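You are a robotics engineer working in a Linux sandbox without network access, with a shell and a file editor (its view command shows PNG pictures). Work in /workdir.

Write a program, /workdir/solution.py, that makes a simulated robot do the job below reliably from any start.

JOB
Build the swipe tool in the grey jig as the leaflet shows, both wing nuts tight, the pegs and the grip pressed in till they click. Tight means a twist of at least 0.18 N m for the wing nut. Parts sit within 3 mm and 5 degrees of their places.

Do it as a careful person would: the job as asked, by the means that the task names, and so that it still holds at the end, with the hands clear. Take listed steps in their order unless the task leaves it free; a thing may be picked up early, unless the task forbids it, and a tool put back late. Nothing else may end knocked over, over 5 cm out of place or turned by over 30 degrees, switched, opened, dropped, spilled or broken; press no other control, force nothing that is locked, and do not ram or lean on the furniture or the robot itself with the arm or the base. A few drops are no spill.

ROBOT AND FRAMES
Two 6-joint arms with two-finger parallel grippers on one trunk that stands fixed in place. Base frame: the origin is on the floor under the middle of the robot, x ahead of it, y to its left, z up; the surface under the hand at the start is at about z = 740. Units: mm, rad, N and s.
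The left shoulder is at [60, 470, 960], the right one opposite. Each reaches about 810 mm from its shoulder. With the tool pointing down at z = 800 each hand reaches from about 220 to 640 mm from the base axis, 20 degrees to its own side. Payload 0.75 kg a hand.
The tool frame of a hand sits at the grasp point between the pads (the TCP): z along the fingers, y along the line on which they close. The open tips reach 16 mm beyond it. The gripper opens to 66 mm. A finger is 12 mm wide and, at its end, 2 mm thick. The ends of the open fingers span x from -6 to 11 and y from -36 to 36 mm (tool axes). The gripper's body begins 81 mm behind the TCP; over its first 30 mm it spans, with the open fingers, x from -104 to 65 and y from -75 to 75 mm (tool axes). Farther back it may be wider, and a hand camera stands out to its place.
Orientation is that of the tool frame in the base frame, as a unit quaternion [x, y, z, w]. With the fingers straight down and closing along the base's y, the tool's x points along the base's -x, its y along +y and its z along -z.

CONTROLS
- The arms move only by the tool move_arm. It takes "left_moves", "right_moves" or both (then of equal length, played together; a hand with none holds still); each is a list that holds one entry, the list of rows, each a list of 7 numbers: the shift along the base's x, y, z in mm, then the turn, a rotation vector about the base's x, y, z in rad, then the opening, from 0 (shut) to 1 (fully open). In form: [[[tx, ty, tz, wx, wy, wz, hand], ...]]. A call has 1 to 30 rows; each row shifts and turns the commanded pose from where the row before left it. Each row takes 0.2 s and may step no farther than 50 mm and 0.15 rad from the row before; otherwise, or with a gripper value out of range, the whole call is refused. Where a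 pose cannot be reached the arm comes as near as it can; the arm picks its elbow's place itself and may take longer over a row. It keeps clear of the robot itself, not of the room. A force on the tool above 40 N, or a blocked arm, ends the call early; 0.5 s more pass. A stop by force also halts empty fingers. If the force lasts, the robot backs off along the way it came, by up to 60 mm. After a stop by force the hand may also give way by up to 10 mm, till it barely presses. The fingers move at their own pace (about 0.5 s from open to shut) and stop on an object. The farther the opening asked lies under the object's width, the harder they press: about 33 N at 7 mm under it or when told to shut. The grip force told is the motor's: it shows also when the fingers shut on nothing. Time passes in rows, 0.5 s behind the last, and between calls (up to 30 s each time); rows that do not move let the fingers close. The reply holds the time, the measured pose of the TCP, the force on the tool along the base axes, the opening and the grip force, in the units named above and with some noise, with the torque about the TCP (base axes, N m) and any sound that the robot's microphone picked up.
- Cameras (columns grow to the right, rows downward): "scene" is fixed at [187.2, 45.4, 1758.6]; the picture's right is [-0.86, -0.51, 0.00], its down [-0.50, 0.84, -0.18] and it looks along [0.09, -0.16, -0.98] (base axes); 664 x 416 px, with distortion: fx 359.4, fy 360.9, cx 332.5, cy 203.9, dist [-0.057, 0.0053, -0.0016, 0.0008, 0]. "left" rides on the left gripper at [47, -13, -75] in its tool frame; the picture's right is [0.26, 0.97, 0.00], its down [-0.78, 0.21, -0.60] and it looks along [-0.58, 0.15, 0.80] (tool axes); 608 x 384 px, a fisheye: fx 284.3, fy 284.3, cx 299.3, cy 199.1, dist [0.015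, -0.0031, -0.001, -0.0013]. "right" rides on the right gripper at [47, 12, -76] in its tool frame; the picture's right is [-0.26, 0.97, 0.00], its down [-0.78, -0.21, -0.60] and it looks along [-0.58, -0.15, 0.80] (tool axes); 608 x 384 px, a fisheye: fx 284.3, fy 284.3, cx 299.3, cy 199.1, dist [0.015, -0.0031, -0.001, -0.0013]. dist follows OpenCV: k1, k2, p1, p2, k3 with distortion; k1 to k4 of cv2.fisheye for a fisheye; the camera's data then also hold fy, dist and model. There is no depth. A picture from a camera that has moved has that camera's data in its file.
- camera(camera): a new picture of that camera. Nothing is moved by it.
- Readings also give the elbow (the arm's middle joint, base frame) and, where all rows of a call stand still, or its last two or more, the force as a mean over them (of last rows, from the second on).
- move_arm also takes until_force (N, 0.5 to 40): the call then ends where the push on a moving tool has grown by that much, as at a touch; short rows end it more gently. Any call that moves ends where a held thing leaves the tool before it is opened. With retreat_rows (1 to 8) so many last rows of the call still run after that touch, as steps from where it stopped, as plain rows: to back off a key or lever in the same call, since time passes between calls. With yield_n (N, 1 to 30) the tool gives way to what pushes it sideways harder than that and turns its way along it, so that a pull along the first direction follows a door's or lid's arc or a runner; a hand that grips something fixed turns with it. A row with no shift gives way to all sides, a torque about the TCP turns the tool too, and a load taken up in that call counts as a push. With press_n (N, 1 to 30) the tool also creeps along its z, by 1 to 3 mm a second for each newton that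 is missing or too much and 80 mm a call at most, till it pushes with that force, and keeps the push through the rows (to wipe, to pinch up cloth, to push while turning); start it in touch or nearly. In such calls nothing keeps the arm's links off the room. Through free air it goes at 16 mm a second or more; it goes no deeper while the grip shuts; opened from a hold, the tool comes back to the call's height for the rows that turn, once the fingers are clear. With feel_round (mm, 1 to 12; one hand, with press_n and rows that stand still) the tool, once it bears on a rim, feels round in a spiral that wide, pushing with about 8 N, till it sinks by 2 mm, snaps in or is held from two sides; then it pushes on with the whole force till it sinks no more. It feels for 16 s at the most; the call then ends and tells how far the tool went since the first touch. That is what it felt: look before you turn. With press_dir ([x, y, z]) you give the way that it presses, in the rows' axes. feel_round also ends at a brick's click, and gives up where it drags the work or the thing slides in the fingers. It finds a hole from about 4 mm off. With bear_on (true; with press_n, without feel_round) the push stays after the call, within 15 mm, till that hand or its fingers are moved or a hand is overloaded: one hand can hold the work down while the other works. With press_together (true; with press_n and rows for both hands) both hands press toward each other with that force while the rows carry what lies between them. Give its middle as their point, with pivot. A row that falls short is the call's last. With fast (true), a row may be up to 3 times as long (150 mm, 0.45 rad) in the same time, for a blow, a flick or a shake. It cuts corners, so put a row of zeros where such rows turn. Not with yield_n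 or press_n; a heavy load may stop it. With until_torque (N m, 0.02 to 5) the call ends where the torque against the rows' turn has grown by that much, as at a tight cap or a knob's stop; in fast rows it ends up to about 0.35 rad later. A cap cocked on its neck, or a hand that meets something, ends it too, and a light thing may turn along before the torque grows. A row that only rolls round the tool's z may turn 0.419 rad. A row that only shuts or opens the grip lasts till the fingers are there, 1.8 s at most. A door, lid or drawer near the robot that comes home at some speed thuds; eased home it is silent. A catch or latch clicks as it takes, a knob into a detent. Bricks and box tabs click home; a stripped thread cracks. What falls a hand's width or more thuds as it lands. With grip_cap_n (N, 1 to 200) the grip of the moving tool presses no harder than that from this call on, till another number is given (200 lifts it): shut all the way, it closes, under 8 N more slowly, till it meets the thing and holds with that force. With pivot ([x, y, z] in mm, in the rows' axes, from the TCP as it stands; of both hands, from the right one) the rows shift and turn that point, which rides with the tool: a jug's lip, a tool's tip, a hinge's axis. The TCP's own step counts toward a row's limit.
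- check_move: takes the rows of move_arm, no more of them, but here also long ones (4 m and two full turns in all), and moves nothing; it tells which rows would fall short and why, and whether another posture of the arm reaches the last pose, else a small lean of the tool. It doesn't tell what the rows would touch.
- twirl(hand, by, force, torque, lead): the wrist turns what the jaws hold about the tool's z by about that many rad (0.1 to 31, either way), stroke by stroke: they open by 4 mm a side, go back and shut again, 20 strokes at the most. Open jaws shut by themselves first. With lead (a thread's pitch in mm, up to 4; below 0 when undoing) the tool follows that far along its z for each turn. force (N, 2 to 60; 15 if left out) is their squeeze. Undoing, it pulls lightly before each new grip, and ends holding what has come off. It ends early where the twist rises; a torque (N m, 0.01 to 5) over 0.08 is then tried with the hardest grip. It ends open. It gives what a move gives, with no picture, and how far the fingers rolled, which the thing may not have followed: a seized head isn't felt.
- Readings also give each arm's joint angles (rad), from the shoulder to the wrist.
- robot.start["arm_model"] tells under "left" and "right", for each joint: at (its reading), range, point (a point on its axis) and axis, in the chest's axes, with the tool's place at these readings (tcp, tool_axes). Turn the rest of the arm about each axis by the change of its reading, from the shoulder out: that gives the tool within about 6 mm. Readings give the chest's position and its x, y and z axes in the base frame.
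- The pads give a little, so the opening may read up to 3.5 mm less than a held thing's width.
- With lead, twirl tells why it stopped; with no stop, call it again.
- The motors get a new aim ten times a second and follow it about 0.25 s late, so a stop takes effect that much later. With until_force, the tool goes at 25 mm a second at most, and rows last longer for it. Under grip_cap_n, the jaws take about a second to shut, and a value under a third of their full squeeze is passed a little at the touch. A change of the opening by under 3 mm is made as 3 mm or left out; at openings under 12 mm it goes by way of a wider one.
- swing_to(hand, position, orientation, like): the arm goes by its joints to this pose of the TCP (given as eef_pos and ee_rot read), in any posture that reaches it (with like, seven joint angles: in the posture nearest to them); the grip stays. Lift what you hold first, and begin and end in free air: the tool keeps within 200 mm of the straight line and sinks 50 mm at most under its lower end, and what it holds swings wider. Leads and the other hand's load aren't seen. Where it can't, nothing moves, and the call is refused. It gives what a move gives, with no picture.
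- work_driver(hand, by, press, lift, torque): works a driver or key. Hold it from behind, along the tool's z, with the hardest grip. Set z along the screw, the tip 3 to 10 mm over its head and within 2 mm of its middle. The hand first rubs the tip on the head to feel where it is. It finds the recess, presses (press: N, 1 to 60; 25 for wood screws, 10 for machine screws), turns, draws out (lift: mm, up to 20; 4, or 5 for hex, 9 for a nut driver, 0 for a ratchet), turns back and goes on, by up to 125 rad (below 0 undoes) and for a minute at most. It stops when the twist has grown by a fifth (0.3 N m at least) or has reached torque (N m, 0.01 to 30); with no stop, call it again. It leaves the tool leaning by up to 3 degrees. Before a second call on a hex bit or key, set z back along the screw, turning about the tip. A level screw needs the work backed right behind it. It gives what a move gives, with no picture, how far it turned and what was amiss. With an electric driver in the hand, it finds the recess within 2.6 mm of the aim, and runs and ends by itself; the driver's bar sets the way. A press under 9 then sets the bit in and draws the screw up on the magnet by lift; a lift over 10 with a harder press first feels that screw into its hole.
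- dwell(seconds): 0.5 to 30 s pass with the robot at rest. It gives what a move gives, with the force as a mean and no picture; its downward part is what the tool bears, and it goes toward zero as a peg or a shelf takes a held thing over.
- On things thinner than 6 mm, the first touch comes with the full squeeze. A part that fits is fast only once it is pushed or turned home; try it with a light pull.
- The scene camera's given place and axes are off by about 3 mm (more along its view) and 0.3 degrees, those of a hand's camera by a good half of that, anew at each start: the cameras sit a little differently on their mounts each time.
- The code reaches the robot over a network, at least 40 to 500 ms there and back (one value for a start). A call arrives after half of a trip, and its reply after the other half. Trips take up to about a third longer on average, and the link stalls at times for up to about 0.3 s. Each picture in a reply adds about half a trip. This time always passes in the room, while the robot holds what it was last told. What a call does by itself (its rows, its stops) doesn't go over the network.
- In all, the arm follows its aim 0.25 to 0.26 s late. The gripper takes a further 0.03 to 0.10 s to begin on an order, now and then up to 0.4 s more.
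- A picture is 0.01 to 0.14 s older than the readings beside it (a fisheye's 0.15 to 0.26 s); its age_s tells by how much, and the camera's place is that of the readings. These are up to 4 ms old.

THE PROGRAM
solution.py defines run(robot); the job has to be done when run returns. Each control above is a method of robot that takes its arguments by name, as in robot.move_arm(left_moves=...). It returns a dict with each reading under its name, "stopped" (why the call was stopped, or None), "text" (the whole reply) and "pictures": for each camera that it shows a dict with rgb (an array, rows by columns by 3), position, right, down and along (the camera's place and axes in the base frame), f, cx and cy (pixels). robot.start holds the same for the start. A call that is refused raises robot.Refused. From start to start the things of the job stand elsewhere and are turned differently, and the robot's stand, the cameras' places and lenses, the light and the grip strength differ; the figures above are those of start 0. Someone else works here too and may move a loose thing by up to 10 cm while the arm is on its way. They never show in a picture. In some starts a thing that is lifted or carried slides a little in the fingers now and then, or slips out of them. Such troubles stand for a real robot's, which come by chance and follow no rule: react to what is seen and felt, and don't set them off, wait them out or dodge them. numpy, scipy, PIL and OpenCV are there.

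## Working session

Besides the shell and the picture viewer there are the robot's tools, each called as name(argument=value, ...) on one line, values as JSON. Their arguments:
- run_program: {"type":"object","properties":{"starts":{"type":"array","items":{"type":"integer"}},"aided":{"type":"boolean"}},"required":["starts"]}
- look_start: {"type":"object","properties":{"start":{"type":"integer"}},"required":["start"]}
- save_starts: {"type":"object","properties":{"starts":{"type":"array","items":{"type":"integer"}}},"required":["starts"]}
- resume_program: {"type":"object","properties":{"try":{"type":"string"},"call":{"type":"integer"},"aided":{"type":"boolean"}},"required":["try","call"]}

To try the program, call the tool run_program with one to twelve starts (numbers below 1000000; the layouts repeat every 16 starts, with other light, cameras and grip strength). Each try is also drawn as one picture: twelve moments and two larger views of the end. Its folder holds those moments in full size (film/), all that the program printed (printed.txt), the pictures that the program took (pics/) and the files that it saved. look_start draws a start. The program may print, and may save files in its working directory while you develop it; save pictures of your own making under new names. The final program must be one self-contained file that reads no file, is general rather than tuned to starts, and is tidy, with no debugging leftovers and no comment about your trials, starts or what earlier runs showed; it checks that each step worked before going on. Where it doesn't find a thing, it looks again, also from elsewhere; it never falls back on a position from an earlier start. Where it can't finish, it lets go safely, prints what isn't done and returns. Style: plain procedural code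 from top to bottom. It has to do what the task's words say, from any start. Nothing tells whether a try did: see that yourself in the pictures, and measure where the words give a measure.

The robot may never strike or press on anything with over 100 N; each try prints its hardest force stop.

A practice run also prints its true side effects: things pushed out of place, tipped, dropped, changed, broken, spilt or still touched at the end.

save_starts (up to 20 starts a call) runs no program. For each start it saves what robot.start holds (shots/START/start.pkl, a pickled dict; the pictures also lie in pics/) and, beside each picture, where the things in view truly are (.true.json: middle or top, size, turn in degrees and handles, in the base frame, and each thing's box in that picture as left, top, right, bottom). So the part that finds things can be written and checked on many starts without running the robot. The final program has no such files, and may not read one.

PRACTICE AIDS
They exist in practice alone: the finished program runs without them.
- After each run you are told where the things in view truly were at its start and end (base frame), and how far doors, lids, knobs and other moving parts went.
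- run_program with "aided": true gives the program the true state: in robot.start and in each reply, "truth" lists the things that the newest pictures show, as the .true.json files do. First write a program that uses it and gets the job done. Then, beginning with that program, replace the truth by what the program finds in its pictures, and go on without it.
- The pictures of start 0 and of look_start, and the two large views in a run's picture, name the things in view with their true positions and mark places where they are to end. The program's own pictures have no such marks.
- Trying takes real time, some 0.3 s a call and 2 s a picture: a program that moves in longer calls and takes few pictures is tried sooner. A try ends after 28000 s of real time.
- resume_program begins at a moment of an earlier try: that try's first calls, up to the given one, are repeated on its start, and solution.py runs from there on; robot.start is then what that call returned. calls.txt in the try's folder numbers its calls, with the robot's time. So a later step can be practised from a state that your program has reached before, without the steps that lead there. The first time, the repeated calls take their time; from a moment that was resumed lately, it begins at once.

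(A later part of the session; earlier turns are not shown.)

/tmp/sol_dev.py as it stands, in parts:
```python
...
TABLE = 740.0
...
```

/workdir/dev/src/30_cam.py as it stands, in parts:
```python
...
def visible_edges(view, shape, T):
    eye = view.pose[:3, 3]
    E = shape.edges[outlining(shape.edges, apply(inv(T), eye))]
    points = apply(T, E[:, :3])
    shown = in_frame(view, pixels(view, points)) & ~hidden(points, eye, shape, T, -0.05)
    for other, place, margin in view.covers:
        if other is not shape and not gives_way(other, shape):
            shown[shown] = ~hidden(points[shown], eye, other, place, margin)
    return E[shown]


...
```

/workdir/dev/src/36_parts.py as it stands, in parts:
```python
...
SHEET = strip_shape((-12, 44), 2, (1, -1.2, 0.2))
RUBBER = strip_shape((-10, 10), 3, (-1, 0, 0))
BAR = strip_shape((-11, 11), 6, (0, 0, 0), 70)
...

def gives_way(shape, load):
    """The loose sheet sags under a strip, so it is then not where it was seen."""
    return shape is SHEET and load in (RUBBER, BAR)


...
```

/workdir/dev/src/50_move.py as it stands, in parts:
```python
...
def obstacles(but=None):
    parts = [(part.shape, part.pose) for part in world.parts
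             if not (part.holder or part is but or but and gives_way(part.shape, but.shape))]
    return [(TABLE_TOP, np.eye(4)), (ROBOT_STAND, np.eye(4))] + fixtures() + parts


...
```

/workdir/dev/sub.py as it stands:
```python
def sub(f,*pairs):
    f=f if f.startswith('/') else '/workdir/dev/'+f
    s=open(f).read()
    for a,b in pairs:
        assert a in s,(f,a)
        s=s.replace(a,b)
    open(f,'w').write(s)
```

```bash
cd /workdir/dev; cat src/65_plan.py src/68_thumb.py src/42_search.py; cat build.py; cat stocklib.py; cat /tmp/a6.py
```

```text
# ---------------------------------------------------------------- planning a part's way to its seat

def hold_costs(arm, part, places, grasps, room, graze=0.0):
    """Cost of holding the part at each place by each grasp, with the fingers shut on it, and opened by so much room."""
    tools = places[:, None] @ grasps.poses
    openings = np.tile(np.minimum(grasps.widths[:, None] + (0, room), FULL_OPEN), (len(places), 1))
    comfort = ease(arm, tools.reshape(-1, 4, 4), openings, obstacles(part)).reshape(tools.shape[:2])
    cost = 3 / (1 + comfort.clip(0)) - 2 * comfort.clip(None, 0) + 3 * abs(tools[..., 2, 1])
    cost += 4 * (1 + tools[..., 2, 2]) ** 2
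    for T in world.misses:
        cost += 4 * np.exp(-(((tools - T) * (2, 2, 2, 0.07)) ** 2).sum((2, 3)))
    return np.where(comfort > -graze, cost, np.inf)


def either_hand(part, *question):
    return np.array([hold_costs(arm, part, *question) for arm in world.arms])


def best_few(grasps, costs, count):
    """The grasps of least cost for either hand, and those costs."""
    few = costs.min((0, 1)).argsort()[:np.clip((costs.min((0, 1)) < 100).sum(), 1, count)]
    return Record(poses=grasps.poses[few], widths=grasps.widths[few]), costs[..., few]


def grounded(kind, T):
    """An attitude as a pose that has the kind's middle over the origin, and its lowest point at zero."""
    return shift(*-apply(T, kind.middle)[:2], -apply(T, kind.points)[:, 2].min()) @ T


def staging_spots(part, attitude):
    """Free spots to lay the part down between two grasps: on the jig, or on the table round it."""
    spots = [(x, y, PLATE_TOP) for x in (-70, -100) for y in (-62, 62)]
    spots += [(x, y, JIG_FOOT) for x in (-120, -40) for y in (-170, 170)]
    if np.ptp(part.kind.points[:, 1]) > 100:
        spots.append((-90, 0, 0))
    spots = jig_pose() @ np.array([shift(*spot) @ spin(Z, yaw) for spot in spots for yaw in range(0, 360, 15)])
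    places = spots @ grounded(part.kind, attitude)
    points = part.kind.shape.edges[::4, :3] @ places[:, :3, :3].swapaxes(1, 2) + places[:, None, :3, 3]
    room = distance(points + 6 * Z, obstacles(part)).min(1)
    return spots[room >= min(5, room.max())]


def staging_places(part, attitude):
    return staging_spots(part, attitude) @ grounded(part.kind, attitude)


def purchase(part, grasps):
    """For each grasp, how far the widest of what lies between the fingers is well within the pads' outline (0 to 1)."""
    points = np.float32(part.shape.edges[::1 + len(part.shape.edges) // 400, :3])
    x, y, z = np.moveaxis((points - np.float32(grasps[:, None, :3, 3])) @ np.float32(grasps[:, :3, :3]), -1, 0)
    x0, x1 = [np.interp(z, FINGER_SECTIONS[:, 0], FINGER_SECTIONS[:, k]) for k in (1, 2)]
    inside = np.minimum(FINGERTIP[2] - z, np.minimum(x - x0, x1 - x))
    spans = np.array([np.where(inside > margin, y, -99).max(1) - np.where(inside > margin, y, 99).min(1)
                      for margin in (-3, 0, 1.5, 3)]).clip(0)
    return spans[1:].mean(0) / (spans[0] + 1e-6)


def loose_grasps(part):
    """Grasps from any side and at any depth, which leave it to the part to settle between the pads."""
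    points, centre, axes = apply(part.pose, part.kind.points), apply(part.pose, part.kind.middle), part.pose[:3, :3].T
    low, top, rows = points[:, 2].min(), points[:, 2].max(), []
    for skew in range(0, 360, 10):
        heading = bearing(axes[abs(axes[:, 2]).argmin()]) + skew
        along, across = turn(Z, heading).T[:2]
        width, length = 2 * abs((points - centre) @ across).max(), np.ptp(points @ along)
        rows += [(inv(part.pose) @ reaching(centre + side * along, heading, lean, centre[2] - level), width,
                  1.5 + abs(wrap(skew, 90)) / 25 + abs(lean) / 30 + abs(side) / 8 + (level - low) / 5
                  + 100 * (width > 60))
                 for lean in range(-40, 51, 10) for side in length * np.array([0, -0.2, 0.2, -0.4, 0.4])
                 for level in np.arange(low + 0.8, max(top - 7, low + 1), 3.5) if width < 60 or skew == 0]
    grasps = make_grasps(rows)
    grasps.costs += 15 * (1 - purchase(part, grasps.poses))
    return grasps


def slants(places):
    """Cost of each place's slant, against the most upright one."""
    slant = np.linalg.norm(places[:, 2, :2], axis=1, keepdims=True)
    return 40 * (slant - slant.min())


def best_place(arm, places):
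    """The place that suits the way in which the arm's part now sits in the fingers."""
    hold = make_grasps([(inv(arm.held.in_hand), arm.width, 0)])
    costs = hold_costs(arm, arm.held, places, hold, 6, 2) + slants(places)
    if costs.min() == np.inf:
        raise Failed(f"the {arm.held.kind.name} sits badly in the fingers")
    return places[costs.argmin()]


def cheapest(costs, places, grasps, **marks):
    """The move of least cost from a table by arm, place and grasp."""
    a, place, g = np.unravel_index(costs.argmin(), costs.shape)
    return Record(cost=costs.min(), arm=world.arms[a], place=places[place], grasp=grasps.poses[g],
                  width=grasps.widths[g], **marks)


def plan(part, goals):
    """Next move: straight to a goal if one grasp serves for it, else to a place from where one does."""
    kind, firm, graze = part.kind, Record(**vars(part.kind.grasps)), 1
    if kind is SHEET_KIND:  # where it leans, the table holds up the lower finger, so the hand has to lean less
        firm.poses, graze = shift(*kind.middle) @ spin(Y, 8 * part.pose[2, 0]) @ shift(*-kind.middle) @ firm.poses, 4
    start = either_hand(part, part.pose[None], firm, 10, graze) + firm.costs
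    if kind is NUT_KIND and part.pose[2, 2] < 0.8:
        start += np.inf  # a lying nut rolls between the pads, so it is stood up first
    finish = either_hand(part, goals, firm, 6) + slants(goals)
    moves = [cheapest(start + finish, goals, firm, final=True, loose=False)]
    if moves[0].cost > 5:
        loose = loose_grasps(part)
        takes = [(*best_few(firm, start, 300), False),
                 (*best_few(loose, either_hand(part, part.pose[None], loose, 6, 4) + loose.costs, 80), True)]
        last, finish = best_few(firm, finish.min(1, keepdims=True) + firm.costs, 30)
        for attitude, tips, toll in ((kind.rests[0], kind.tips, 2.5), (part.pose, kind.tips[:1], 7)):
            spots = staging_spots(part, attitude)
            onward = (either_hand(part, spots @ grounded(kind, attitude), last, 10, 1) + finish).min((0, 2))
            onward = np.minimum(onward, world.dice.uniform(14, 18, len(spots)))  # chance decides among dead ends
            for tip in tips:
                places, risk = spots @ grounded(kind, tip @ attitude), angle(tip[:3, 2], Z) / 25
                moves += [cheapest(start + either_hand(part, places, grasps, 10, 2) + onward[:, None] + risk + toll,
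                                   places, grasps, final=False, loose=is_loose) for grasps, start, is_loose in takes]
    return min(moves, key=lambda move: move.cost)
# ---------------------------------------------------------------- working with the shut fingertips

THUMB = FINGERTIP + 5 * X
THUMB_WAYS = make_grasps((pose(facing(heading, lean)) @ shift(*-THUMB), 0, lean / 30)
                         for heading in range(0, 360, 10) for lean in range(10, 56, 5))


def set_thumb(part, move):
    """Sets the corner of the shut fingertips down on the part, at the move's place."""
    if move.cost > 100:
        raise Failed(f"no hand gets at the {part.kind.name}")
    arm, T = move.arm, move.place @ move.grasp
    print(stamp(), 'thumb', arm.name[0], f'cost {move.cost:.1f} lean {angle(T[:3, 2], -Z):.0f} q2 {angles_for(arm, T)[2]:.2f}')  # DBG
    set_fingers(arm, 30)
    travel(arm, raised(T, 20))
    look(arm)
    set_fingers(arm, 0, rows=5)
    poise(arm, T, THUMB, 0.8)
    feel_down(arm, 10)
    print('   at top', vec(apply(tool(arm), THUMB) - move.place[:3, 3]))  # DBG


def touches(part, outline, way):
    """Where the fingertips can be set down to slide a part along a way: on its top, at a hole if it has one,
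    or better just behind it. With each point come its costs by hand and slant, and a toll for each millimetre."""
    centre, axis = middle(part), part.pose[:3, :3] @ part.kind.along
    top = centre + STUD * part.kind.long * np.sign(axis @ way) * axis
    top[2] = outline[np.linalg.norm((outline - top)[:, :2], axis=1) < 12, 2].max(initial=top[2])
    in_line = (outline - centre)[abs((outline - centre) @ np.cross(Z, way)) < 8]
    behind = np.r_[(centre + ((in_line @ way).min() - 14) * way)[:2], max(outline[:, 2].min(), TABLE) + 2.5]
    unsure = abs(wrap(bearing(way) - bearing(axis), 90)) / 5 + 100 * (distance(behind, obstacles(part)) > 6)
    return [(top, either_hand(part, shift(*top)[None], THUMB_WAYS, 12) + abs(THUMB_WAYS.costs - 1.3) + 5, 0.08),
            (behind, either_hand(None, shift(*behind)[None], THUMB_WAYS, 12) + THUMB_WAYS.costs + unsure, 0.01)]


def prospect(part, slide):
    """Cost of taking a part after a slide, whether it keeps its slant or comes down flat on the table."""
    kind, before, after = part.kind, middle(part), middle(part) + slide
    flat = shift(*after[:2], TABLE) @ spin(Z, bearing(part.pose[:, 1]) - 90) @ grounded(kind, kind.rests[0])
    costs = either_hand(part, np.array([shift(*slide) @ part.pose, flat]), kind.grasps, 10) + kind.grasps.costs
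    costs += 6 * (distance(apply(flat, kind.shape.edges[:, :3]) + 3 * Z, obstacles(part)).min() < 0)
    was, now = [np.linalg.norm(point - nearest_arm(point).shoulder) for point in (before, after)]
    return costs.min(initial=55 + (now - was) / 5)


def plan_slide(part):
    """The cheapest straight and free way to slide a part: to where a hand can take it, or at least towards there."""
    outline, moves = apply(part.pose, part.shape.edges[:, :3]), [Record(cost=np.inf)]
    swept = np.c_[outline[:, :2], outline[:, 2].clip(TABLE + 2)]
    for way in (jig_pose() @ spins(30))[:, :3, 0]:
        room = np.array([distance(swept + length * way, fixtures()).min() for length in range(0, 221, 20)])
        lengths = 20 * np.flatnonzero(np.minimum.accumulate(room) > min(room[0], 0) - 1.3)[1:]
        prospects = np.array([prospect(part, length * way) for length in lengths])
        for point, costs, toll in touches(part, outline, way):
            en_route = 0
            for length in lengths:
                en_route = np.maximum(en_route, either_hand(part, shift(*point + length * way)[None], THUMB_WAYS, 0))
                onward = (prospects + abs(lengths - length) / 10).min()
                moves.append(cheapest(costs + en_route + toll * length + onward, [shift(*point)], THUMB_WAYS,
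                                      slide=(length + 12) * way))
    return min(moves, key=lambda move: move.cost)


def slide_clear(part, move):
    """Slides a part that is hard to take out into the open, steering against the drag on the fingertips."""
    world.misses.append(move.place @ move.grasp)
    set_thumb(part, move)
    arm, start, legs = move.arm, tool(move.arm), int(np.linalg.norm(move.slide) / 18) + 1
    fix = Z * (4 * unit(move.slide) @ turn(Z, outward(arm, start[:3, 3]))[:, 0] - 6)  # pushed away, the tips dig in
    aim = shift(*fix) @ start
    for leg in range(1, legs + 2):
        goal, before = shift(*move.slide * min(leg / legs, 1)) @ start, aim
        aim = shift(*fix) @ goal
        drive(arm, np.vstack([angles_for(arm, before), line(arm, before, aim, 6)]), learn=False)
        fix[:2] = np.clip(fix + 0.6 * (apply(goal, THUMB) - apply(tool(arm), THUMB)), -12, 12)[:2]
        print('      leg', vec(apply(tool(arm), THUMB) - apply(goal, THUMB), 0), vec(world.reply[arm.name + '_wrist_force'], 0))  # DBG
    print('   drawn', vec(apply(inv(paddle_pose()), move.place[:3, 3]), 0), vec(move.slide, 0), vec((tool(arm) - start)[:3, 3], 0), vec(world.reply[arm.name + '_wrist_force'], 0))  # DBG
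    back_out(arm)
# ---------------------------------------------------------------- searching for a shape's pose

GENERATIONS = ((100, 0.35, 1.5), (60, 0.3, 1.5), (40, 0.25, 1.5), (25, 0.2, 1), (18, 0.15, 1), (12, 0.1, 0.6))


def blur(image, sigma):
    return cv2.GaussianBlur(image, (0, 0), sigma)


def brightness(colours):
    return cv2.transform(colours, np.full((1, 3), 1 / 3))


def edge_field(colours, valid, floor=1e-6):
    """Directions of a picture's edges as vectors of twice their angle, alike for faint and strong edges."""
    colours = blur(colours, 0.7)
    level = blur(brightness(colours), 3)[..., None] + 30
    gx, gy = [cv2.Sobel(colours, -1, *way) / level for way in ((1, 0), (0, 1))]
    xx, yy, xy = [cv2.transform(product, np.ones((1, 3))) for product in (gx * gx, gy * gy, gx * gy)]
    power = xx + yy + 0.7 * blur(xx + yy, 2.5) + max(4 * np.median((xx + yy)[valid][::7]), floor)
    return np.dstack([valid * (xx - yy) / power, valid * 2 * xy / power])


def ridges(field, sigma):
    return blur(field, sigma) - blur(field, 2 * sigma + 2)


@lru_cache(24)
def view_ridges(view, sigma):
    return ridges(edge_field(np.float32(view.rgb), free_pixels(view)), sigma) * free_pixels(view)[..., None]


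def agreement(view, sigma, points, tangents):
    """How well edge samples (x, y, z first, in the camera's frame) agree with the edges in the view."""
    column, row = fisheye(view, *points)
    u, v = np.subtract(fisheye(view, *(points + 0.2 * tangents)), (column, row))
    a, b = np.moveaxis(cv2.remap(view_ridges(view, sigma), column, row, cv2.INTER_NEAREST), -1, 0)
    return (a * (v * v - u * u) - 2 * b * u * v) / (u * u + v * v + 1e-9)


def rough_merits(views, shape, broods, sigma, samples=40):
    """Agreement of the shape's outline at broods of like poses, heedless of what hides it."""
    total, counts = 0, 1
    for view in views:
        T = np.float32(inv(view.pose)[:3] @ broods)
        shown = outlining(shape.edges, -(T[:, 0, None, :, 3] @ T[:, 0, :, :3])[:, 0])
        count = shown.sum(1, keepdims=True)
        picks = count.cumsum()[:, None] - count * (np.arange(samples) + 0.5) / samples
        E = np.float32(shape.edges[shown.nonzero()[1][picks.astype(int)], :6]).swapaxes(1, 2)
        T = np.moveaxis(T, 2, 0)
        points, tangents = T[..., :3] @ E[:, :3] + T[..., 3:], T[..., :3] @ E[:, 3:]
        values = agreement(view, sigma, points.reshape(3, -1, samples), tangents.reshape(3, -1, samples))
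        total, counts = total + count * values.mean(1).reshape(broods.shape[:2]), counts + count
    return total / np.sqrt(counts)


def judge(views, shape, found):
    """Adds to a fit how well its visible edges agree with the views: their mean, and a merit."""
    values = [np.zeros(1)]
    for view in views:
        E, T = visible_edges(view, shape, found.pose), inv(view.pose) @ found.pose
        if len(E):
            points, tangents = np.float32([apply(T, E[:, :3]).T, T[:3, :3] @ E[:, 3:6].T])[..., None]
            values.append(agreement(view, 0.6, points, tangents).ravel())
    values = np.concatenate(values)
    found.match, found.merit = values.mean(), values.sum() / np.sqrt(len(values))
    return found


def search(views, shape, guesses, spread, count=12000, odds=lambda poses: 1):
    """Scatters poses round the guesses by the spread (columns of own-frame twists), breeds the best, and fits the
    winners. The odds weigh each pose by how likely it is beforehand."""
    def breed(poses, copies, scale):
        twists = world.dice.normal(size=(len(poses), copies, 6)) @ spread.T * scale
        return poses[:, None] @ small(twists * (np.arange(copies) > 0)[:, None])

    broods = breed(guesses, count // len(guesses), 1)
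    poses, merits = broods.reshape(-1, 4, 4), (rough_merits(views, shape, broods, 1.5) * odds(broods)).ravel()
    for kept, scale, sigma in GENERATIONS:
        broods = breed(poses[merits.argsort()[-kept:]], 30, scale)
        merits = rough_merits(views, shape, broods, sigma) * odds(broods)
        poses, merits = broods[np.arange(kept), merits.argmax(1)], merits.max(1)
    fits = [judge(views, shape, fit(views, shape, T, 0.04 * spread @ spread.T, 6))
            for T in poses[merits.argsort()[-8:]]]
    for found in fits:
        found.merit, found.match = np.multiply((found.merit, found.match), odds(found.pose))
    return max(fits, key=lambda found: found.merit)
import sys,glob,os,re
def resume():
    if len(sys.argv)<4: return 'RESUME = None'
    import zlib,base64
    if sys.argv[2].endswith('.pkl'): return 'RESUME = %r, %s'%(base64.b64encode(zlib.compress(open(sys.argv[2],'rb').read())).decode(),sys.argv[3])
    folder=sorted(glob.glob('/workdir/runs/'+sys.argv[2]+'*'),key=len)[0]
    call=int(re.findall(r'== checkpoint %s call (\d+)'%sys.argv[3],open(folder+'/debug.txt').read())[-1])
    print('resume',os.path.basename(folder),'call',call)
    return 'RESUME = %r, %d'%(base64.b64encode(zlib.compress(open(folder+'/cp_%s.pkl'%sys.argv[3],'rb').read())).decode(),call)
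def source(exp=None,final=False,upto='99'):
    d=os.path.dirname(os.path.abspath(__file__))
    parts=[open(f).read().strip('\n') for f in sorted(glob.glob(d+'/src/*.py')) if os.path.basename(f)[:2]<=upto]
    if not final: parts.insert(2,open(d+'/dbg.py').read())
    if exp: parts.append(resume());parts.append(open(d+'/exp/common.py').read());parts.append(open(d+'/exp/'+exp+'.py').read())
    s='\n\n\n'.join(parts)+'\n'
    if final: s=''.join(l for l in s.splitlines(True) if '# DBG' not in l)
    return s
if __name__=='__main__':
    a=sys.argv[1] if len(sys.argv)>1 else None
    s=source(None,True) if a=='final' else source(a)
    compile(s,'solution.py','exec');open('/workdir/solution.py','w').write(s);print(len(s.splitlines()),'lines')
import glob,sys,time
exec(open('/workdir/dev/lib.py').read()); exec(open('/workdir/dev/exp/common.py').read())
def load_stock(run):
    folder=sorted(glob.glob('/workdir/runs/'+run+'*'),key=len)[0]
    restore(open(folder+'/cp_stock.pkl','rb').read())
    L=pickle.load(open(folder+'/log.pkl','rb')); V=[]; count={'left':0,'right':0}
    for d in L['views']:
        if d.get('fits'): break
        count[d['name']]+=1
        if count[d['name']]>2: V.append(load_view(d))
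    world.views=V; world.layers={}; old=world.furniture, world.parts
    world.parts=[]; world.furniture=[Record(shape=BACKDROP, pose=jig_pose() @ shift(60, 0, JIG_FOOT) @ spin(Y, 36))]
    return old
exec(open('/workdir/dev/stocklib.py').read())
for run,cp,kind,k0,guess,hunts in eval(sys.argv[1]):
    f=f'/workdir/runs/051_start{run}/'; restore(open(f+f'cp_{cp}.pkl','rb').read()); L=pickle.load(open(f+'log.pkl','rb'))['views']
    world.parts=[p for p in world.parts if p.kind is not kind]
    for a in world.arms: a.held=None
    V=[load_view(d) for d in L[k0:k0+3]]
    for v in V: v.covers=covers(v)
    for rep in range(4):
        t=time.time(); b=pinpoint(kind,paddle_pose()@shift(*guess),V); print(run,kind.name,vec(apply(inv(paddle_pose())@b.pose,kind.middle),0),f'belief {b.belief:.2f} ({b.match:.2f} {b.merit:.1f} {b.share:.2f}) tilt {angle(plain(kind,b.pose)[:3,2],Z):.0f} {time.time()-t:.1f}s',flush=True)
    for a,b in hunts:
        world.views=[load_view(d) for d in L[a:b]]; world.layers={}
        print('  leads',[(spot(l),round(l.merit,1)) for l in find(kind)],flush=True)
```

```bash
cd /workdir/dev; cat > /tmp/e7.py <<'E'
from sub import sub
sub('src/36_parts.py',('''def gives_way(shape, load):
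    """The loose sheet sags under a strip, so it is then not where it was seen."""
    return shape is SHEET and load in (RUBBER, BAR)''','''def gives_way(shape, load, T):
    """The loose sheet sags under a strip that lies on it at pose T, so it is then not where it was seen."""
    return shape is SHEET and load in (RUBBER, BAR) and (T[2, 3] > TABLE + 9 or abs(T[2, 2]) < 0.97)'''))
sub('src/50_move.py',('gives_way(part.shape, but.shape)','gives_way(part.shape, but.shape, but.pose)'))
sub('src/30_cam.py',('gives_way(other, shape)','gives_way(other, shape, T)'))
E
PYTHONPATH=. python3 /tmp/e7.py; grep -l "a6.py" -r /tmp/bash_jobs.*/ 2>/dev/null | head; ls -t /tmp/*.py | head -20; cat /tmp/t9.py; grep -n "" /workdir/runs/056_start202*/debug.txt | sed -n '1,400p' | grep -n -i "locate\|checkpoint\|Trying" | tail -50 | cut -c1-220
```

```text
/tmp/e7.py
/tmp/sol_dev.py
/tmp/e6.py
/tmp/e5.py
/tmp/t9.py
/tmp/e4.py
/tmp/t10.py
/tmp/e3.py
/tmp/e2.py
/tmp/a7.py
/tmp/a6.py
/tmp/e1.py
/tmp/a5.py
/tmp/a4.py
/tmp/a2.py
/tmp/a3.py
/tmp/a1.py
/tmp/e.py
/tmp/t8.py
/tmp/t7.py
exec(open('/workdir/dev/stocklib.py').read())
def show(run,part):
    t=time.time(); g=plan(part,paddle_pose()@[s for s in SEATS if s.kind is part.kind][0].goals); m=plan_slide(part)
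    leaf=[apply(inv(jig_pose())@f.pose,[(0,-150,0),(0,150,0)])[:,0].round() for f in world.furniture if f.shape is LEAFLET]
    print(run,part.kind.name,round(jig_pose()[0,3]),spot(part),'leaflet',leaf,'grasp',round(g.cost,1),g.arm.name,g.final,g.loose,vec(apply(g.grasp,PAD),0),round(angle(g.grasp[:3,2],-Z)),'slide',round(m.cost,1),*( (m.arm.name,vec(apply(inv(paddle_pose()),m.place[:3,3]),0),vec(m.slide,0),round(angle(m.grasp[:3,2],-Z)),round(bearing(m.grasp[:3,2]))) if m.cost<100 else ()),round(time.time()-t,1),flush=True)
if sys.argv[1]=='a':
  for run,cp,kind in [('161','s0',SHEET_KIND),('163','s0',SHEET_KIND),('170','s0',SHEET_KIND),('170','s2',BAR_KIND)]:
    restore(open(f'/workdir/runs/050_start{run}/cp_{cp}.pkl','rb').read())
    part=[p for p in world.parts if p.kind is kind][0]
    if kind is BAR_KIND: world.parts=[p for p in world.parts if p.kind is not SHEET_KIND]
    show(run,part)
else:
    furn,parts=load_stock('055_start2009'); world.furniture=find(LEAFLET_KIND)[:1]+furn[1:]; world.parts=parts; part=parts[0]
    part.pose=paddle_pose()@shift(50.5,-6,-12)@spin(Y,17)@shift(-16,0,-1); show('2009',part)
    part.pose=paddle_pose()@shift(54,-66,-12.5)@spin(Y,16)@shift(-16,0,-1); show('2009',part)
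    for run in ('048_start130','051_start180'):
        restore(open(f'/workdir/runs/{run}/cp_stock.pkl','rb').read()); part=world.parts[0]
        part.pose=paddle_pose()@shift(58,0,-13)@spin(Y,14)@shift(-16,0,-1); show(run,part)
        part.pose=paddle_pose()@shift(48,0,-11)@spin(Y,18)@shift(-16,0,-1); show(run,part)
51:51:== checkpoint c268 call 268 t=692.7 cpu=114
52:52:#274 v102 locate rubber strip l [-82 223 0] n 3 belief 2.51 (0.36 7.3 0.91) moved [-0 -0 0] tilt 1 true[-0 0 -1] tilt 0
60:60:Trying again: test drop.
61:61:== checkpoint c296 call 296 t=768.3 cpu=116
62:62:#303 v107 locate rubber strip l [10 -2 1] n 3 belief 0.15 (0.18 1.7 0.23) moved [-53 -3 -6] tilt 37 
63:63:#330 v119 locate rubber strip l [-21 26 -8] n 3 belief 0.54 (0.08 1.3 0.49) moved [-1 -31 8] tilt 60 
64:64:#336 v122 locate rubber strip l [-19 3 7] n 3 belief 0.73 (0.13 2.6 0.49) moved [0 19 -1] tilt 47 
65:65:#343 v125 locate rubber strip l [-20 11 -1] n 3 belief 0.82 (0.12 2.5 0.56) moved [-0 -6 8] tilt 43 
66:66:#349 v128 locate rubber strip l [-20 11 -1] n 6 belief 0.71 (0.10 3.1 0.48) moved [-0 1 8] tilt 43 
67:67:#356 v131 locate rubber strip r [-19 -32 6] n 3 belief 1.35 (0.19 3.7 0.76) moved [5 22 4] tilt 62 
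68:68:#362 v134 locate rubber strip r [-19 -32 6] n 6 belief 0.82 (0.12 3.5 0.52) moved [5 23 3] tilt 63 
69:69:#423 v164 locate rubber strip l [-9 6 5] n 3 belief 1.00 (0.14 2.9 0.67) moved [-5 1 6] tilt 64 
70:70:#429 v167 locate rubber strip l [-9 6 5] n 6 belief 1.22 (0.17 4.7 0.72) moved [-5 -12 6] tilt 64 
71:71:#435 v170 locate rubber strip l [101 362 -19] n 3 belief 0.08 (0.10 2.0 0.16) moved [-6 51 2] tilt 46 
72:72:#441 v173 locate rubber strip l [-174 421 -1] n 3 belief 0.42 (0.06 1.2 0.39) moved [11 -9 10] tilt 33 
73:73:#447 v176 locate rubber strip l [-172 462 -2] n 3 belief 0.27 (0.07 1.4 0.30) moved [20 3 10] tilt 52 
77:77:Trying again: the rubber strip is not where it was.
78:78:== checkpoint c455 call 455 t=1108.1 cpu=153
79:79:#462 v180 locate rubber strip l [-14 -7 11] n 3 belief 0.92 (0.16 3.2 0.67) moved [0 3 -0] tilt 64 
80:80:#468 v183 locate rubber strip l [-14 -7 11] n 6 belief 0.98 (0.17 4.8 0.70) moved [-0 4 0] tilt 64 
81:81:#494 v195 locate rubber strip l [49 27 -14] n 3 belief 1.49 (0.28 5.8 0.70) moved [-0 -34 0] tilt 38 
87:87:Trying again: the rubber strip had to be slid clear.
88:88:== checkpoint c515 call 515 t=1231.4 cpu=164
89:89:#522 v199 locate rubber strip l [49 -7 -13] n 3 belief 1.55 (0.30 6.4 0.72) moved [-0 4 0] tilt 37 
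95:95:Trying again: the rubber strip had to be slid clear.
96:96:== checkpoint c546 call 546 t=1294.2 cpu=168
97:97:#553 v203 locate rubber strip l [49 -2 -13] n 3 belief 1.69 (0.30 6.4 0.75) moved [-0 0 -0] tilt 38 
103:103:Trying again: the rubber strip had to be slid clear.
104:104:== checkpoint c582 call 582 t=1356.3 cpu=172
105:105:#589 v207 locate rubber strip l [49 -2 -13] n 3 belief 1.55 (0.31 6.5 0.71) moved [0 0 -0] tilt 38 
111:111:Trying again: the rubber strip had to be slid clear.
112:112:== checkpoint c610 call 610 t=1412.8 cpu=175
113:113:#617 v211 locate rubber strip l [49 -2 -14] n 3 belief 1.05 (0.21 4.1 0.59) moved [9 -8 -9] tilt 50 
114:114:#623 v214 locate rubber strip l [49 -2 -14] n 6 belief 0.92 (0.16 3.8 0.55) moved [0 -2 -11] tilt 51 
115:115:#651 v226 locate rubber strip l [-18 19 1] n 3 belief 0.70 (0.12 2.6 0.58) moved [-3 -23 10] tilt 21 
116:116:#658 v229 locate rubber strip l [-16 23 -1] n 3 belief 0.74 (0.13 2.7 0.58) moved [-5 -23 12] tilt 20 
117:117:#664 v232 locate rubber strip l [-77 22 6] n 3 belief 1.20 (0.21 4.2 0.63) moved [-6 -2 2] tilt 56 
118:118:#670 v235 locate rubber strip l [-77 22 6] n 6 belief 0.93 (0.18 5.1 0.55) moved [-7 -2 2] tilt 56 
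119:119:#676 v238 locate rubber strip l [-26 79 -0] n 3 belief 0.42 (0.10 2.1 0.37) moved [-1 0 2] tilt 3 
120:120:#738 v268 locate rubber strip l [-253 129 4] n 3 belief 0.22 (0.12 2.7 0.27) moved [-11 -11 -2] tilt 59 
121:121:#744 v271 locate rubber strip l [102 419 -4] n 3 belief 0.37 (0.10 2.0 0.35) moved [11 47 -10] tilt 18 
122:122:#750 v274 locate rubber strip l [-171 398 3] n 3 belief 0.38 (0.06 1.2 0.36) moved [9 12 14] tilt 34 
123:123:#756 v277 locate rubber strip l [-172 397 -0] n 3 belief 0.24 (0.05 0.9 0.28) moved [8 -14 10] tilt 11 
124:124:Trying again: a rubber strip is nowhere to be seen.
125:125:== checkpoint c759 call 759 t=1746.9 cpu=207
126:126:#822 v307 locate rubber strip l [-18 25 1] n 3 belief 0.96 (0.12 2.6 0.54) moved [-3 -43 12] tilt 35 
127:127:#828 v310 locate rubber strip l [-18 25 1] n 6 belief 0.64 (0.14 4.1 0.44) moved [-2 -41 11] tilt 37 
128:128:#834 v313 locate rubber strip l [76 427 -9] n 3 belief 0.07 (0.09 1.8 0.15) moved [-3 30 -1] tilt 43 
129:129:#840 v316 locate rubber strip l [-253 106 1] n 3 belief 0.35 (0.10 2.1 0.32) moved [-15 -12 9] tilt 14 
130:130:#846 v319 locate rubber strip l [-166 416 3] n 3 belief 0.26 (0.04 0.9 0.28) moved [4 0 12] tilt 50 
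```

```bash
cd /workdir/dev; cat dbg.py | head -120; cat exp/behind.py exp/common.py; nproc; for r in 179 186 177; do echo $r; grep -i "locate\|checkpoint\|Trying" /workdir/runs/051_start$r/debug.txt | tail -22 | cut -c1-160; done
```

```text
import pickle, time, json, base64, zlib
np.set_printoptions(precision=2, suppress=True, linewidth=200)
TRACE, VIEWS = [], []
say = print
vars(world).update(jig_found=False, parts=[], furniture=[], views=[], misses=[], blanks=[], heard="", vain_hunts=0)
def debug_to_file():
    global print
    f = open('debug.txt', 'w')
    print = lambda *a: say(*a, file=f, flush=True)
def trace(arm, rows, reply):
    TRACE.append(dict(arm=arm.name, rows=rows, command=arm.command.copy(), aim=arm.aim.copy(), way=arm.way.copy(), droop=np.zeros(6), play=arm.play.copy(),
                      reading=arm.reading.copy(), tool=tool(arm), reply={k: v for k, v in reply.items() if k != 'pictures'}))
def keep(view):
    d = {k: v for k, v in vars(view).items() if k not in ('arm', 'rgb', 'covers', 'fields')}
    d.update(name=view.arm.name, jpg=cv2.imencode('.png', view.rgb.astype(np.uint8))[1], paddle=paddle_pose(), call=len(TRACE), tag=getattr(world, 'tag', ''))
    view.index = len(VIEWS)
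    VIEWS.append(d)
def dump():
    st = dict(state=world.state, covariance=world.covariance, arms=[{k: v for k, v in vars(a).items() if k != 'held'} for a in world.arms], things=getattr(world, 'things', None), jig=jig_pose())
    pickle.dump(dict(trace=TRACE, views=VIEWS, **st), open('log.pkl', 'wb'))
def load_view(d):
    v = Record(**d); v.rgb = cv2.imdecode(d['jpg'], 1); v.covers = []; v.fields = {}
    if hasattr(v, 'focal'): v.lens = np.r_[v.focal, v.centre, v.lens[:4][::-1]].tolist()
    return v
def canvas(view, s=2):
    return cv2.resize(view.rgb[..., ::-1].clip(0, 255).astype(np.uint8), None, fx=s, fy=s, interpolation=cv2.INTER_CUBIC)
def dots(im, uv, s=2, col=(0, 255, 0), r=10):
    for p in (uv + .5) * s - .5:
        if np.abs(p).max() < 9000: cv2.circle(im, (int(round(p[0] * 16)), int(round(p[1] * 16))), r, col, -1, cv2.LINE_AA, 4)
    return im
def overlay(view, items, s=2, im=None):
    im = canvas(view, s) if im is None else im
    for k, (shape, T) in enumerate(items):
        dots(im, edge_geometry(view, T, visible_edges(view, shape, T))[0], s, [(0, 255, 0), (255, 0, 255), (255, 255, 0), (0, 0, 255)][k % 4])
    return im
def crop(im, view, point, s, half):
    c = ((pixels(view, np.array(point, float)) + .5) * s).astype(int)
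    return cv2.getRectSubPix(im, (2 * half, 2 * half), (float(c[0]) - .5, float(c[1]) - .5))
def tile(ims, cols):
    ims = list(ims)
    while len(ims) % cols: ims.append(ims[0] * 0)
    return np.vstack([np.hstack(ims[k:k + cols]) for k in range(0, len(ims), cols)])
SHAPES = lambda: {'swipe sheet': SHEET, 'rubber strip': RUBBER, 'clamp bar': BAR, 'wing nut': NUT, 'guide peg': PEG, 'teal grip': GRIP}
def truth_map(things, J):
    c = ([t['centre'] for t in things if t['name'] == 'swipe paddle'] + [J[:3, 3] - (67.5, 0, 0)])[0]
    return J @ shift(-(round((c[0] + 67.5 - 445.5) / 50) * 50 + 445.5), -(round((c[1] - 25) / 50) * 50 + 25), -761)
def truth_pose(t, M):
    T, n, tilt = M @ pose(turn(Z, t['yaw']), t['centre']), t['name'], t.get('tilt', 0)
    if n == 'swipe sheet': return T @ spin(Z, 90) @ shift(-16, 0, -1)
    if n == 'rubber strip': return T @ spin(Z, 90) @ shift(0, 0, -1.5)
    if n == 'clamp bar': return T @ spin(Z, 90) @ shift(0, 0, -3)
    if n == 'wing nut': return T @ spin(X, tilt) @ spin(Z, 90) @ shift(0, 0, -9)
    if n == 'guide peg': return T @ spin(Y, tilt) @ shift(0, 0, -8)
    if n == 'teal grip': return T @ spin(Z, 90) @ shift(0, 0, -3)
    return T
TRUE_NAME = {'sheet': 'swipe sheet', 'rubber strip': 'rubber strip', 'clamp bar': 'clamp bar', 'wing nut': 'wing nut', 'peg': 'guide peg', 'grip': 'teal grip'}
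DEG = np.array([1, 1, 1, 57.3, 57.3, 57.3])
def vec(v, n=1): return '[' + ' '.join(f'{x:.{n}f}' for x in v) + ']'
def true_of(part, T=None):
    things = [t for t in getattr(world.robot, 'truth', []) if t['name'] == TRUE_NAME[part.kind.name]]
    if not things: return ''
    if getattr(world, 'things', None) is None: world.things = list(world.robot.seen.values())
    m = apply(where(part) if T is None else T, (0, 0, 8) if part.kind is PEG_KIND else (0, 0, 3) if part.kind is GRIP_KIND else part.kind.middle); M = truth_map(world.things, jig_pose())
    t = min(things, key=lambda t: np.linalg.norm(apply(M, t['centre']) - m))
    return f"true{vec(apply(M, t['centre']) - m, 0)} tilt {t.get('tilt')}"
def stamp(): return f"#{world.robot.calls} v{len(VIEWS) - 1}"
def mark(part, view, T): VIEWS[view.index].setdefault('fits', []).append((TRUE_NAME[part.kind.name], T))
def spot(part): return vec(apply(inv(paddle_pose()), middle(part)), 0)
def report_locate(part, best, views):
    for v in views: mark(part, v, best.pose)
    print(stamp(), 'locate', part.kind.name, part.seen_by.name[0], spot(part), 'n', len(views), f'belief {best.belief:.2f} ({best.match:.2f} {best.merit:.1f} {best.share:.2f}) moved', vec(apply(best.pose, part.kind.middle) - middle(part), 0), f'tilt {angle(plain(part.kind, best.pose)[:3, 2], Z):.0f}', true_of(part, best.pose))
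def report_state(part, seat):
    world.tag = seat.name
    print(stamp(), '==', seat.name, spot(part), 'engaged' if engaged(part, seat) else 'loose', f'h {height(part, seat):.1f}' if engaged(part, seat) else '', 'fast' * bool(part.fast))
def report_plan(part, m):
    lean = lambda T: round(angle((T @ m.grasp)[:3, 2], -Z))
    print(stamp(), 'plan', m.arm.name[0], f'cost {m.cost:.1f}', 'loose' * m.loose, f'lean {lean(part.pose)}>{lean(m.place)}', 'at', vec(apply(m.grasp, PAD), 0), 'final' if m.final else 'stage ' + vec(apply(inv(paddle_pose()) @ m.place, part.kind.middle), 0))
def report_hover(part, view, f):
    mark(part, view, f.pose)
    print(stamp(), f'  hover share {f.share:.2f} match {f.match:.2f}', 'MOVED' * bool(f.shifted), vec(gap(f.pose, part.pose) * DEG), true_of(part, f.pose))
def report_hand(part, view, f):
    mark(part, view, f.pose)
    print(stamp(), f'  hand {f.share:.2f} {f.match:.2f} {f.merit:.1f}', 'SLID' * bool(f.shifted), vec(gap(inv(view.tool) @ f.pose, part.grasped) * DEG), 'cal' * bool(view.calibrated), true_of(part, f.pose))
def report_over(arm, seat, nudge, error):
    part = arm.held; r = inv(paddle_pose()) @ where(part)
    print(stamp(), f'  over {nudge} err {error:.1f}', vec(r[:3, 3] - (*seat.place[:2, 3], 0)), f'tilt {angle(r[:3, 2], Z):.1f} yaw {wrap(bearing(r[:, 0]), 180):.1f} F', vec(world.reply[arm.name + '_wrist_force'], 0), true_of(part))
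STEPS = []
def report_step(arm):
    STEPS.append(vec((inv(paddle_pose()) @ (where(arm.held) if arm.held else tool(arm) @ shift(*FINGERTIP)))[:3, 3]))
def report_felt():
    print('     felt', ''.join(STEPS)); STEPS.clear()
def report_push(arm, force, moved):
    print(f'     push {force}', vec(moved), vec(world.reply[arm.name + '_wrist_force'], 0), world.heard)
def true_paddle():
    for t in getattr(world.robot, 'truth', []):
        if t['name'] == 'swipe paddle': return f"P{t['centre']} {t['yaw']} {t.get('tilt')}"
    return ''
STEER = []
def report_steer(arm, target, roll):
    tq = -np.array(world.reply[arm.name + "_torque"]) @ tool(arm)[:3, 2]
    miss = (apply(tool(arm), FORK_POINT) - target) @ turn(Z, outward(arm, target))
    STEER.append(f'{roll:.0f}:{vec(miss)}{100 * tq:.0f}')
    if tq > 0.17 and 'truth' in world.robot.start and LOOK_LOADED:
        world.robot.camera(camera=arm.name)
        print('       ', f'{tq:.2f}', vec(world.reply[arm.name + '_wrist_force'], 0), vec(miss), arm.width, true_paddle(), [t['yaw'] for t in getattr(world.robot, 'truth', []) if t['name'] == 'wing nut'])
LOOK_LOADED = False
def report_stroke(s, turned, torque, miss):
    worst = np.abs([[float(x) for x in t[t.index('[') + 1:t.index(']')].split()] for t in STEER if not t.startswith('0:')] or [miss]).max(0)
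    print(stamp(), f'  stroke {s.arm.name[0]} lean {angle(s.grasp[:3, 2], -Z):.0f} q2 {s.arm.reading[2]:.2f} idle {s.idle:.0f} span {turned:.0f}/{s.span:.0f} down {sum(t.startswith("0:") for t in STEER)} worst', vec(worst), 'tq', ' '.join(t.split(']')[1] for t in STEER if not t.startswith('0:')))
    print('         ~', ' '.join(STEER)); STEER.clear()
    if PROBE_TORQUE and torque > 0.15:
        arm, out = s.arm, []
        for rows in (1, 1, 1, 3, 3, 6, 6, 12):
            send(arm, [arm.command] * rows); out.append(f"{rows}:{-np.array(world.reply[arm.name + '_torque']) @ tool(arm)[:3, 2]:.2f}/{1000 * (nominal_angles(arm, arm.command) - arm.reading)[5]:.0f}")
        print('      probe', *out)
PROBE_TORQUE = False
def report_nut(part, view, f, turned, before):
    mark(part, view, f.pose); r = inv(paddle_pose()) @ f.pose
    print(f'      nut match {f.match:.2f} z {r[2, 3]:.1f} turned {turned:.0f}{wrap(before - bearing(r[:, 0]) - turned, 180):+.0f}', 'cal' * bool(view.calibrated), true_of(part, f.pose))
real_insert, DROPPED = insert, set()
def insert(arm, seat):
    if seat.name in DROPPED: return real_insert(arm, seat)
    DROPPED.add(seat.name)
    part, goal = arm.held, inv(paddle_pose()) @ best_place(arm, paddle_pose() @ seat.goals)
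    T = paddle_pose() @ raised(goal, seat.entry + 20 - seat.release) @ inv(part.in_hand)
    back = np.array([LUCK.uniform(-10, 5) if seat.kind is SHEET_KIND else LUCK.uniform(8, 16), LUCK.uniform(-20, 20), 0])
    travel(arm, shift(*back) @ T)
    print('DROP', seat.name, vec(back))
    arm.opening = arm.width + 12; send(arm, [arm.command] * 3)
    set_fingers(arm, 0, rows=5)
    raise Failed('test drop')
real_hunt, LOST = hunt, []
def hunt(*a):
    try: return real_hunt(*a)
    except Failed:
        LOST.append(1)
        if len(LOST) > 1: raise RuntimeError('lost')
        raise
@guarded
def run(robot):
    global LUCK
    LUCK = np.random.default_rng(int(abs(robot.start['left_eef_pos'][0]) * 10))
    begin(robot)
    try:
        if not RESUME:
            world.tag = 'cal'
            for arm in world.arms: calibrate_arm(arm)
            pin_jig(); world.tag = 'survey'; take_stock(); checkpoint('stock')
            persist(clear_the_way)
        for k, seat in enumerate(SEATS[:3]):
            persist(fill, seat); checkpoint(f's{k}')
        say('end', world.reply['time_s'], 'calls', world.robot.calls, 'views', len(VIEWS), 'cpu', round(time.process_time()))
    except (Failed, robot.Refused) as trouble:
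        say('GIVEN UP', world.tag, trouble)
    recover()
    for arm in world.arms: park(arm)
class Counted:
    def __init__(self, robot, calls=0): self.r, self.calls, self.Refused, self.start = robot, calls, robot.Refused, robot.start; self.seen = {(t['name'], tuple(t.get('centre', ()))): t for t in robot.start.get('truth', [])}
    def __getattr__(self, name):
        def call(**k):
            self.calls += 1
            reply = getattr(self.r, name)(**k)
            for t in reply.get('truth', []): self.seen[t['name'], tuple(t.get('centre', ()))] = t
            if 'truth' in reply: self.truth = reply['truth']
            return reply
        return call
def checkpoint(name):
    robot = world.robot; d = {k: v for k, v in vars(world).items() if k not in ('robot', 'reply', 'views', 'layers')}
    class P(pickle.Pickler):
        def persistent_id(self, o):
            if o is Record: return 'Record'
            if any(o is s for s in SEATS): return 'SEATS[%d]' % SEATS.index(o)
            if isinstance(o, Record) and (hasattr(o, 'solids') or hasattr(o, 'twins')):
                for k, v in globals().items():
                    if v is o and k.isupper(): return k
    with open(f'cp_{name}.pkl', 'wb') as f: P(f).dump(d)
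    print(f'== checkpoint {name} call {robot.calls} t={world.reply["time_s"]} cpu={time.process_time():.0f}')
def restore(blob):
    import io
    class U(pickle.Unpickler):
        def persistent_load(self, k): return eval(k)
    vars(world).update(U(io.BytesIO(blob)).load())
def begin(robot):
    world.robot, world.jig_found, world.parts, world.furniture = Counted(robot), False, [], []; world.views = []
    debug_to_file()
    if RESUME:
        restore(zlib.decompress(base64.b64decode(RESUME[0]))); world.robot.calls = RESUME[1]; world.reply = robot.start
        return world.arms
    start_calibration()
    world.arms = [make_arm(n, i, robot.start) for i, n in enumerate(('left', 'right'))]
    return world.arms
def guarded(f):
    import traceback
    def run(robot):
        try: f(robot)
        except Exception: say(traceback.format_exc())
        finally: dump()
    return run
KINDS={'swipe sheet': SHEET_KIND, 'rubber strip': RUBBER_KIND, 'clamp bar': BAR_KIND, 'wing nut': NUT_KIND, 'guide peg': PEG_KIND, 'teal grip': GRIP_KIND}
2
179
== checkpoint c1382 call 1382 t=3321.8 cpu=319
#1444 v539 locate clamp bar r [-236 -8 8] n 3 belief 0.60 (0.07 1.8 0.45) moved [-3 0 5] tilt 24 true[258 9 -6] tilt 19
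#1450 v542 locate clamp bar r [-238 2 3] n 3 belief 0.65 (0.08 1.9 0.48) moved [-2 1 5] tilt 24 true[261 -2 -1] tilt 19
#1457 v545 locate clamp bar l [-238 102 4] n 3 belief 0.29 (0.08 1.9 0.28) moved [-4 -2 3] tilt 24 true[262 -99 -1] tilt 19
Trying again: a clamp bar is nowhere to be seen.
== checkpoint c1460 call 1460 t=3490.9 cpu=332
Trying again: a clamp bar is nowhere to be seen.
== checkpoint c1519 call 1519 t=3603.3 cpu=339
#1583 v602 locate clamp bar r [-242 -137 5] n 3 belief 0.62 (0.07 1.9 0.52) moved [-2 -0 1] tilt 21 true[263 139 0] tilt 19
#1590 v605 locate clamp bar r [-240 -128 9] n 3 belief 0.65 (0.08 2.0 0.52) moved [-3 -1 1] tilt 22 true[262 130 -3] tilt 19
#1598 v608 locate clamp bar l [-244 210 -1] n 3 belief 0.29 (0.08 2.0 0.29) moved [-3 4 0] tilt 20 true[268 -213 7] tilt 19
Trying again: a clamp bar is nowhere to be seen.
== checkpoint c1601 call 1601 t=3775.0 cpu=352
#1664 v638 locate clamp bar r [-239 -49 3] n 3 belief 0.64 (0.08 1.9 0.54) moved [-3 1 2] tilt 22 true[262 50 1] tilt 19
#1670 v641 locate clamp bar r [-238 -66 7] n 3 belief 0.59 (0.07 1.8 0.48) moved [-7 18 -6] tilt 21 true[264 48 5] tilt 19
#1677 v644 locate clamp bar r [-238 -97 4] n 3 belief 0.62 (0.07 1.9 0.51) moved [-6 -1 -1] tilt 24 true[263 99 3] tilt 19
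Trying again: a clamp bar is nowhere to be seen.
== checkpoint c1680 call 1680 t=3944.8 cpu=364
#1742 v674 locate clamp bar r [-237 -72 12] n 3 belief 0.64 (0.08 1.9 0.53) moved [-2 -3 3] tilt 21 true[259 76 -9] tilt 19
#1748 v677 locate clamp bar r [-242 -57 1] n 3 belief 0.61 (0.07 1.9 0.50) moved [-1 20 4] tilt 23 true[262 38 1] tilt 19
#1755 v680 locate clamp bar r [-243 1 -1] n 3 belief 0.87 (0.10 2.5 0.52) moved [-19 -16 3] tilt 19 true[282 16 4] tilt 19
#1762 v683 locate clamp bar r [-243 1 -1] n 6 belief 0.98 (0.12 4.1 0.53) moved [-11 -13 -21] tilt 13 true[274 13 28] tilt 19
186
#1552 v620 locate rubber strip l [30 2 -2] n 6 belief 0.66 (0.28 1.8 0.61) moved [1 -0 -1] tilt 26 true[-1 -0 0] tilt 156
#1558 v623 locate rubber strip l [30 2 -3] n 3 belief 0.96 (0.34 1.8 0.81) moved [0 -0 -1] tilt 24 true[-1 -0 0] tilt 156
#1564 v626 locate rubber strip l [30 2 -3] n 6 belief 0.74 (0.30 2.0 0.74) moved [1 -0 -1] tilt 25 true[-1 -0 1] tilt 156
#1571 v629 locate rubber strip r [27 -34 -2] n 3 belief 0.59 (0.37 1.1 1.00) moved [4 36 -1] tilt 26 true[-1 -0 -0] tilt 156
#1578 v632 locate rubber strip l [-171 414 -19] n 3 belief 0.14 (0.05 1.0 0.20) moved [3 6 -2] tilt 4 true[196 -419 18] tilt 156
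Trying again: a rubber strip is nowhere to be seen.
== checkpoint c1581 call 1581 t=3242.8 cpu=376
#1643 v662 locate rubber strip l [30 2 -2] n 3 belief 0.81 (0.29 1.5 0.74) moved [1 0 -1] tilt 25 true[-1 -0 1] tilt 156
#1649 v665 locate rubber strip l [30 2 -2] n 6 belief 0.79 (0.31 2.1 0.71) moved [1 0 -1] tilt 24 true[-1 -1 0] tilt 156
#1655 v668 locate rubber strip l [29 1 -1] n 3 belief 0.80 (0.30 1.5 0.83) moved [2 1 -2] tilt 25 true[-1 -0 0] tilt 156
#1661 v671 locate rubber strip l [29 1 -1] n 6 belief 0.68 (0.28 1.8 0.72) moved [2 1 -2] tilt 27 true[-1 -0 0] tilt 156
#1667 v674 locate rubber strip l [36 1 -10] n 3 belief 0.84 (0.31 1.6 0.68) moved [-5 1 6] tilt 23 true[-1 -0 1] tilt 156
#1673 v677 locate rubber strip l [36 1 -10] n 6 belief 0.74 (0.29 2.0 0.73) moved [-5 1 7] tilt 25 true[-1 -1 0] tilt 156
#1680 v680 locate rubber strip r [28 -38 -4] n 3 belief 0.59 (0.09 1.4 0.41) moved [-0 18 5] tilt 33 true[2 22 -4] tilt 156
Trying again: a rubber strip is nowhere to be seen.
== checkpoint c1683 call 1683 t=3433.5 cpu=396
#1744 v710 locate rubber strip l [28 3 -1] n 3 belief 0.88 (0.32 1.7 0.74) moved [2 -1 -3] tilt 25 true[-1 -0 0] tilt 156
#1750 v713 locate rubber strip l [28 3 -1] n 6 belief 0.72 (0.31 1.9 0.76) moved [3 -1 -3] tilt 25 true[-1 -0 1] tilt 156
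#1757 v716 locate rubber strip r [27 -39 -2] n 3 belief 0.55 (0.30 1.0 1.00) moved [4 40 -0] tilt 26 true[-0 0 -0] tilt 156
#1764 v719 locate rubber strip l [35 2 -8] n 3 belief 0.97 (0.32 1.8 0.79) moved [-4 0 5] tilt 24 true[-1 -0 0] tilt 156
#1770 v722 locate rubber strip l [35 2 -8] n 6 belief 0.81 (0.32 2.2 0.74) moved [-4 0 4] tilt 25 true[-1 -0 1] tilt 156
#1777 v725 locate rubber strip l [-190 420 6] n 3 belief 0.21 (0.05 1.2 0.24) moved [5 40 0] tilt 2 true[214 -460 -9] tilt 156
177
#731 v296 locate rubber strip l [22 47 0] n 3 belief 2.45 (0.33 4.6 0.92) moved [0 -42 2] tilt 19 true[-1 -0 0] tilt 18
Trying again: a rubber strip is nowhere to be seen.
== checkpoint c734 call 734 t=1477.8 cpu=195
#796 v326 locate rubber strip l [22 23 1] n 3 belief 2.69 (0.34 5.1 0.95) moved [-0 -18 0] tilt 19 true[-1 -0 0] tilt 18
Trying again: a rubber strip is nowhere to be seen.
== checkpoint c799 call 799 t=1587.4 cpu=204
#861 v356 locate rubber strip l [21 25 1] n 3 belief 2.68 (0.33 5.1 0.94) moved [0 -20 0] tilt 18 true[-1 -1 0] tilt 18
Trying again: a rubber strip is nowhere to be seen.
== checkpoint c864 call 864 t=1695.9 cpu=213
#926 v386 locate rubber strip l [22 26 1] n 3 belief 2.72 (0.34 5.2 0.95) moved [0 -21 1] tilt 18 true[-1 -0 0] tilt 18
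Trying again: a rubber strip is nowhere to be seen.
== checkpoint c929 call 929 t=1807.7 cpu=223
#991 v416 locate rubber strip l [22 38 1] n 3 belief 2.56 (0.34 4.9 0.94) moved [0 -33 0] tilt 17 true[-1 -0 0] tilt 18
Trying again: a rubber strip is nowhere to be seen.
== checkpoint c994 call 994 t=1917.0 cpu=233
#1056 v446 locate rubber strip l [23 45 -2] n 3 belief 2.45 (0.33 4.7 0.90) moved [-1 -40 4] tilt 18 true[-1 -0 0] tilt 18
Trying again: a rubber strip is nowhere to be seen.
== checkpoint c1059 call 1059 t=2030.3 cpu=243
#1121 v476 locate rubber strip l [22 26 1] n 3 belief 2.65 (0.34 5.0 0.95) moved [0 -21 1] tilt 19 true[-1 -0 0] tilt 18
Trying again: a rubber strip is nowhere to be seen.
== checkpoint c1124 call 1124 t=2144.1 cpu=252
#1186 v506 locate rubber strip l [22 26 1] n 3 belief 2.64 (0.33 5.0 0.95) moved [0 -21 0] tilt 18 true[-1 -0 0] tilt 18
```

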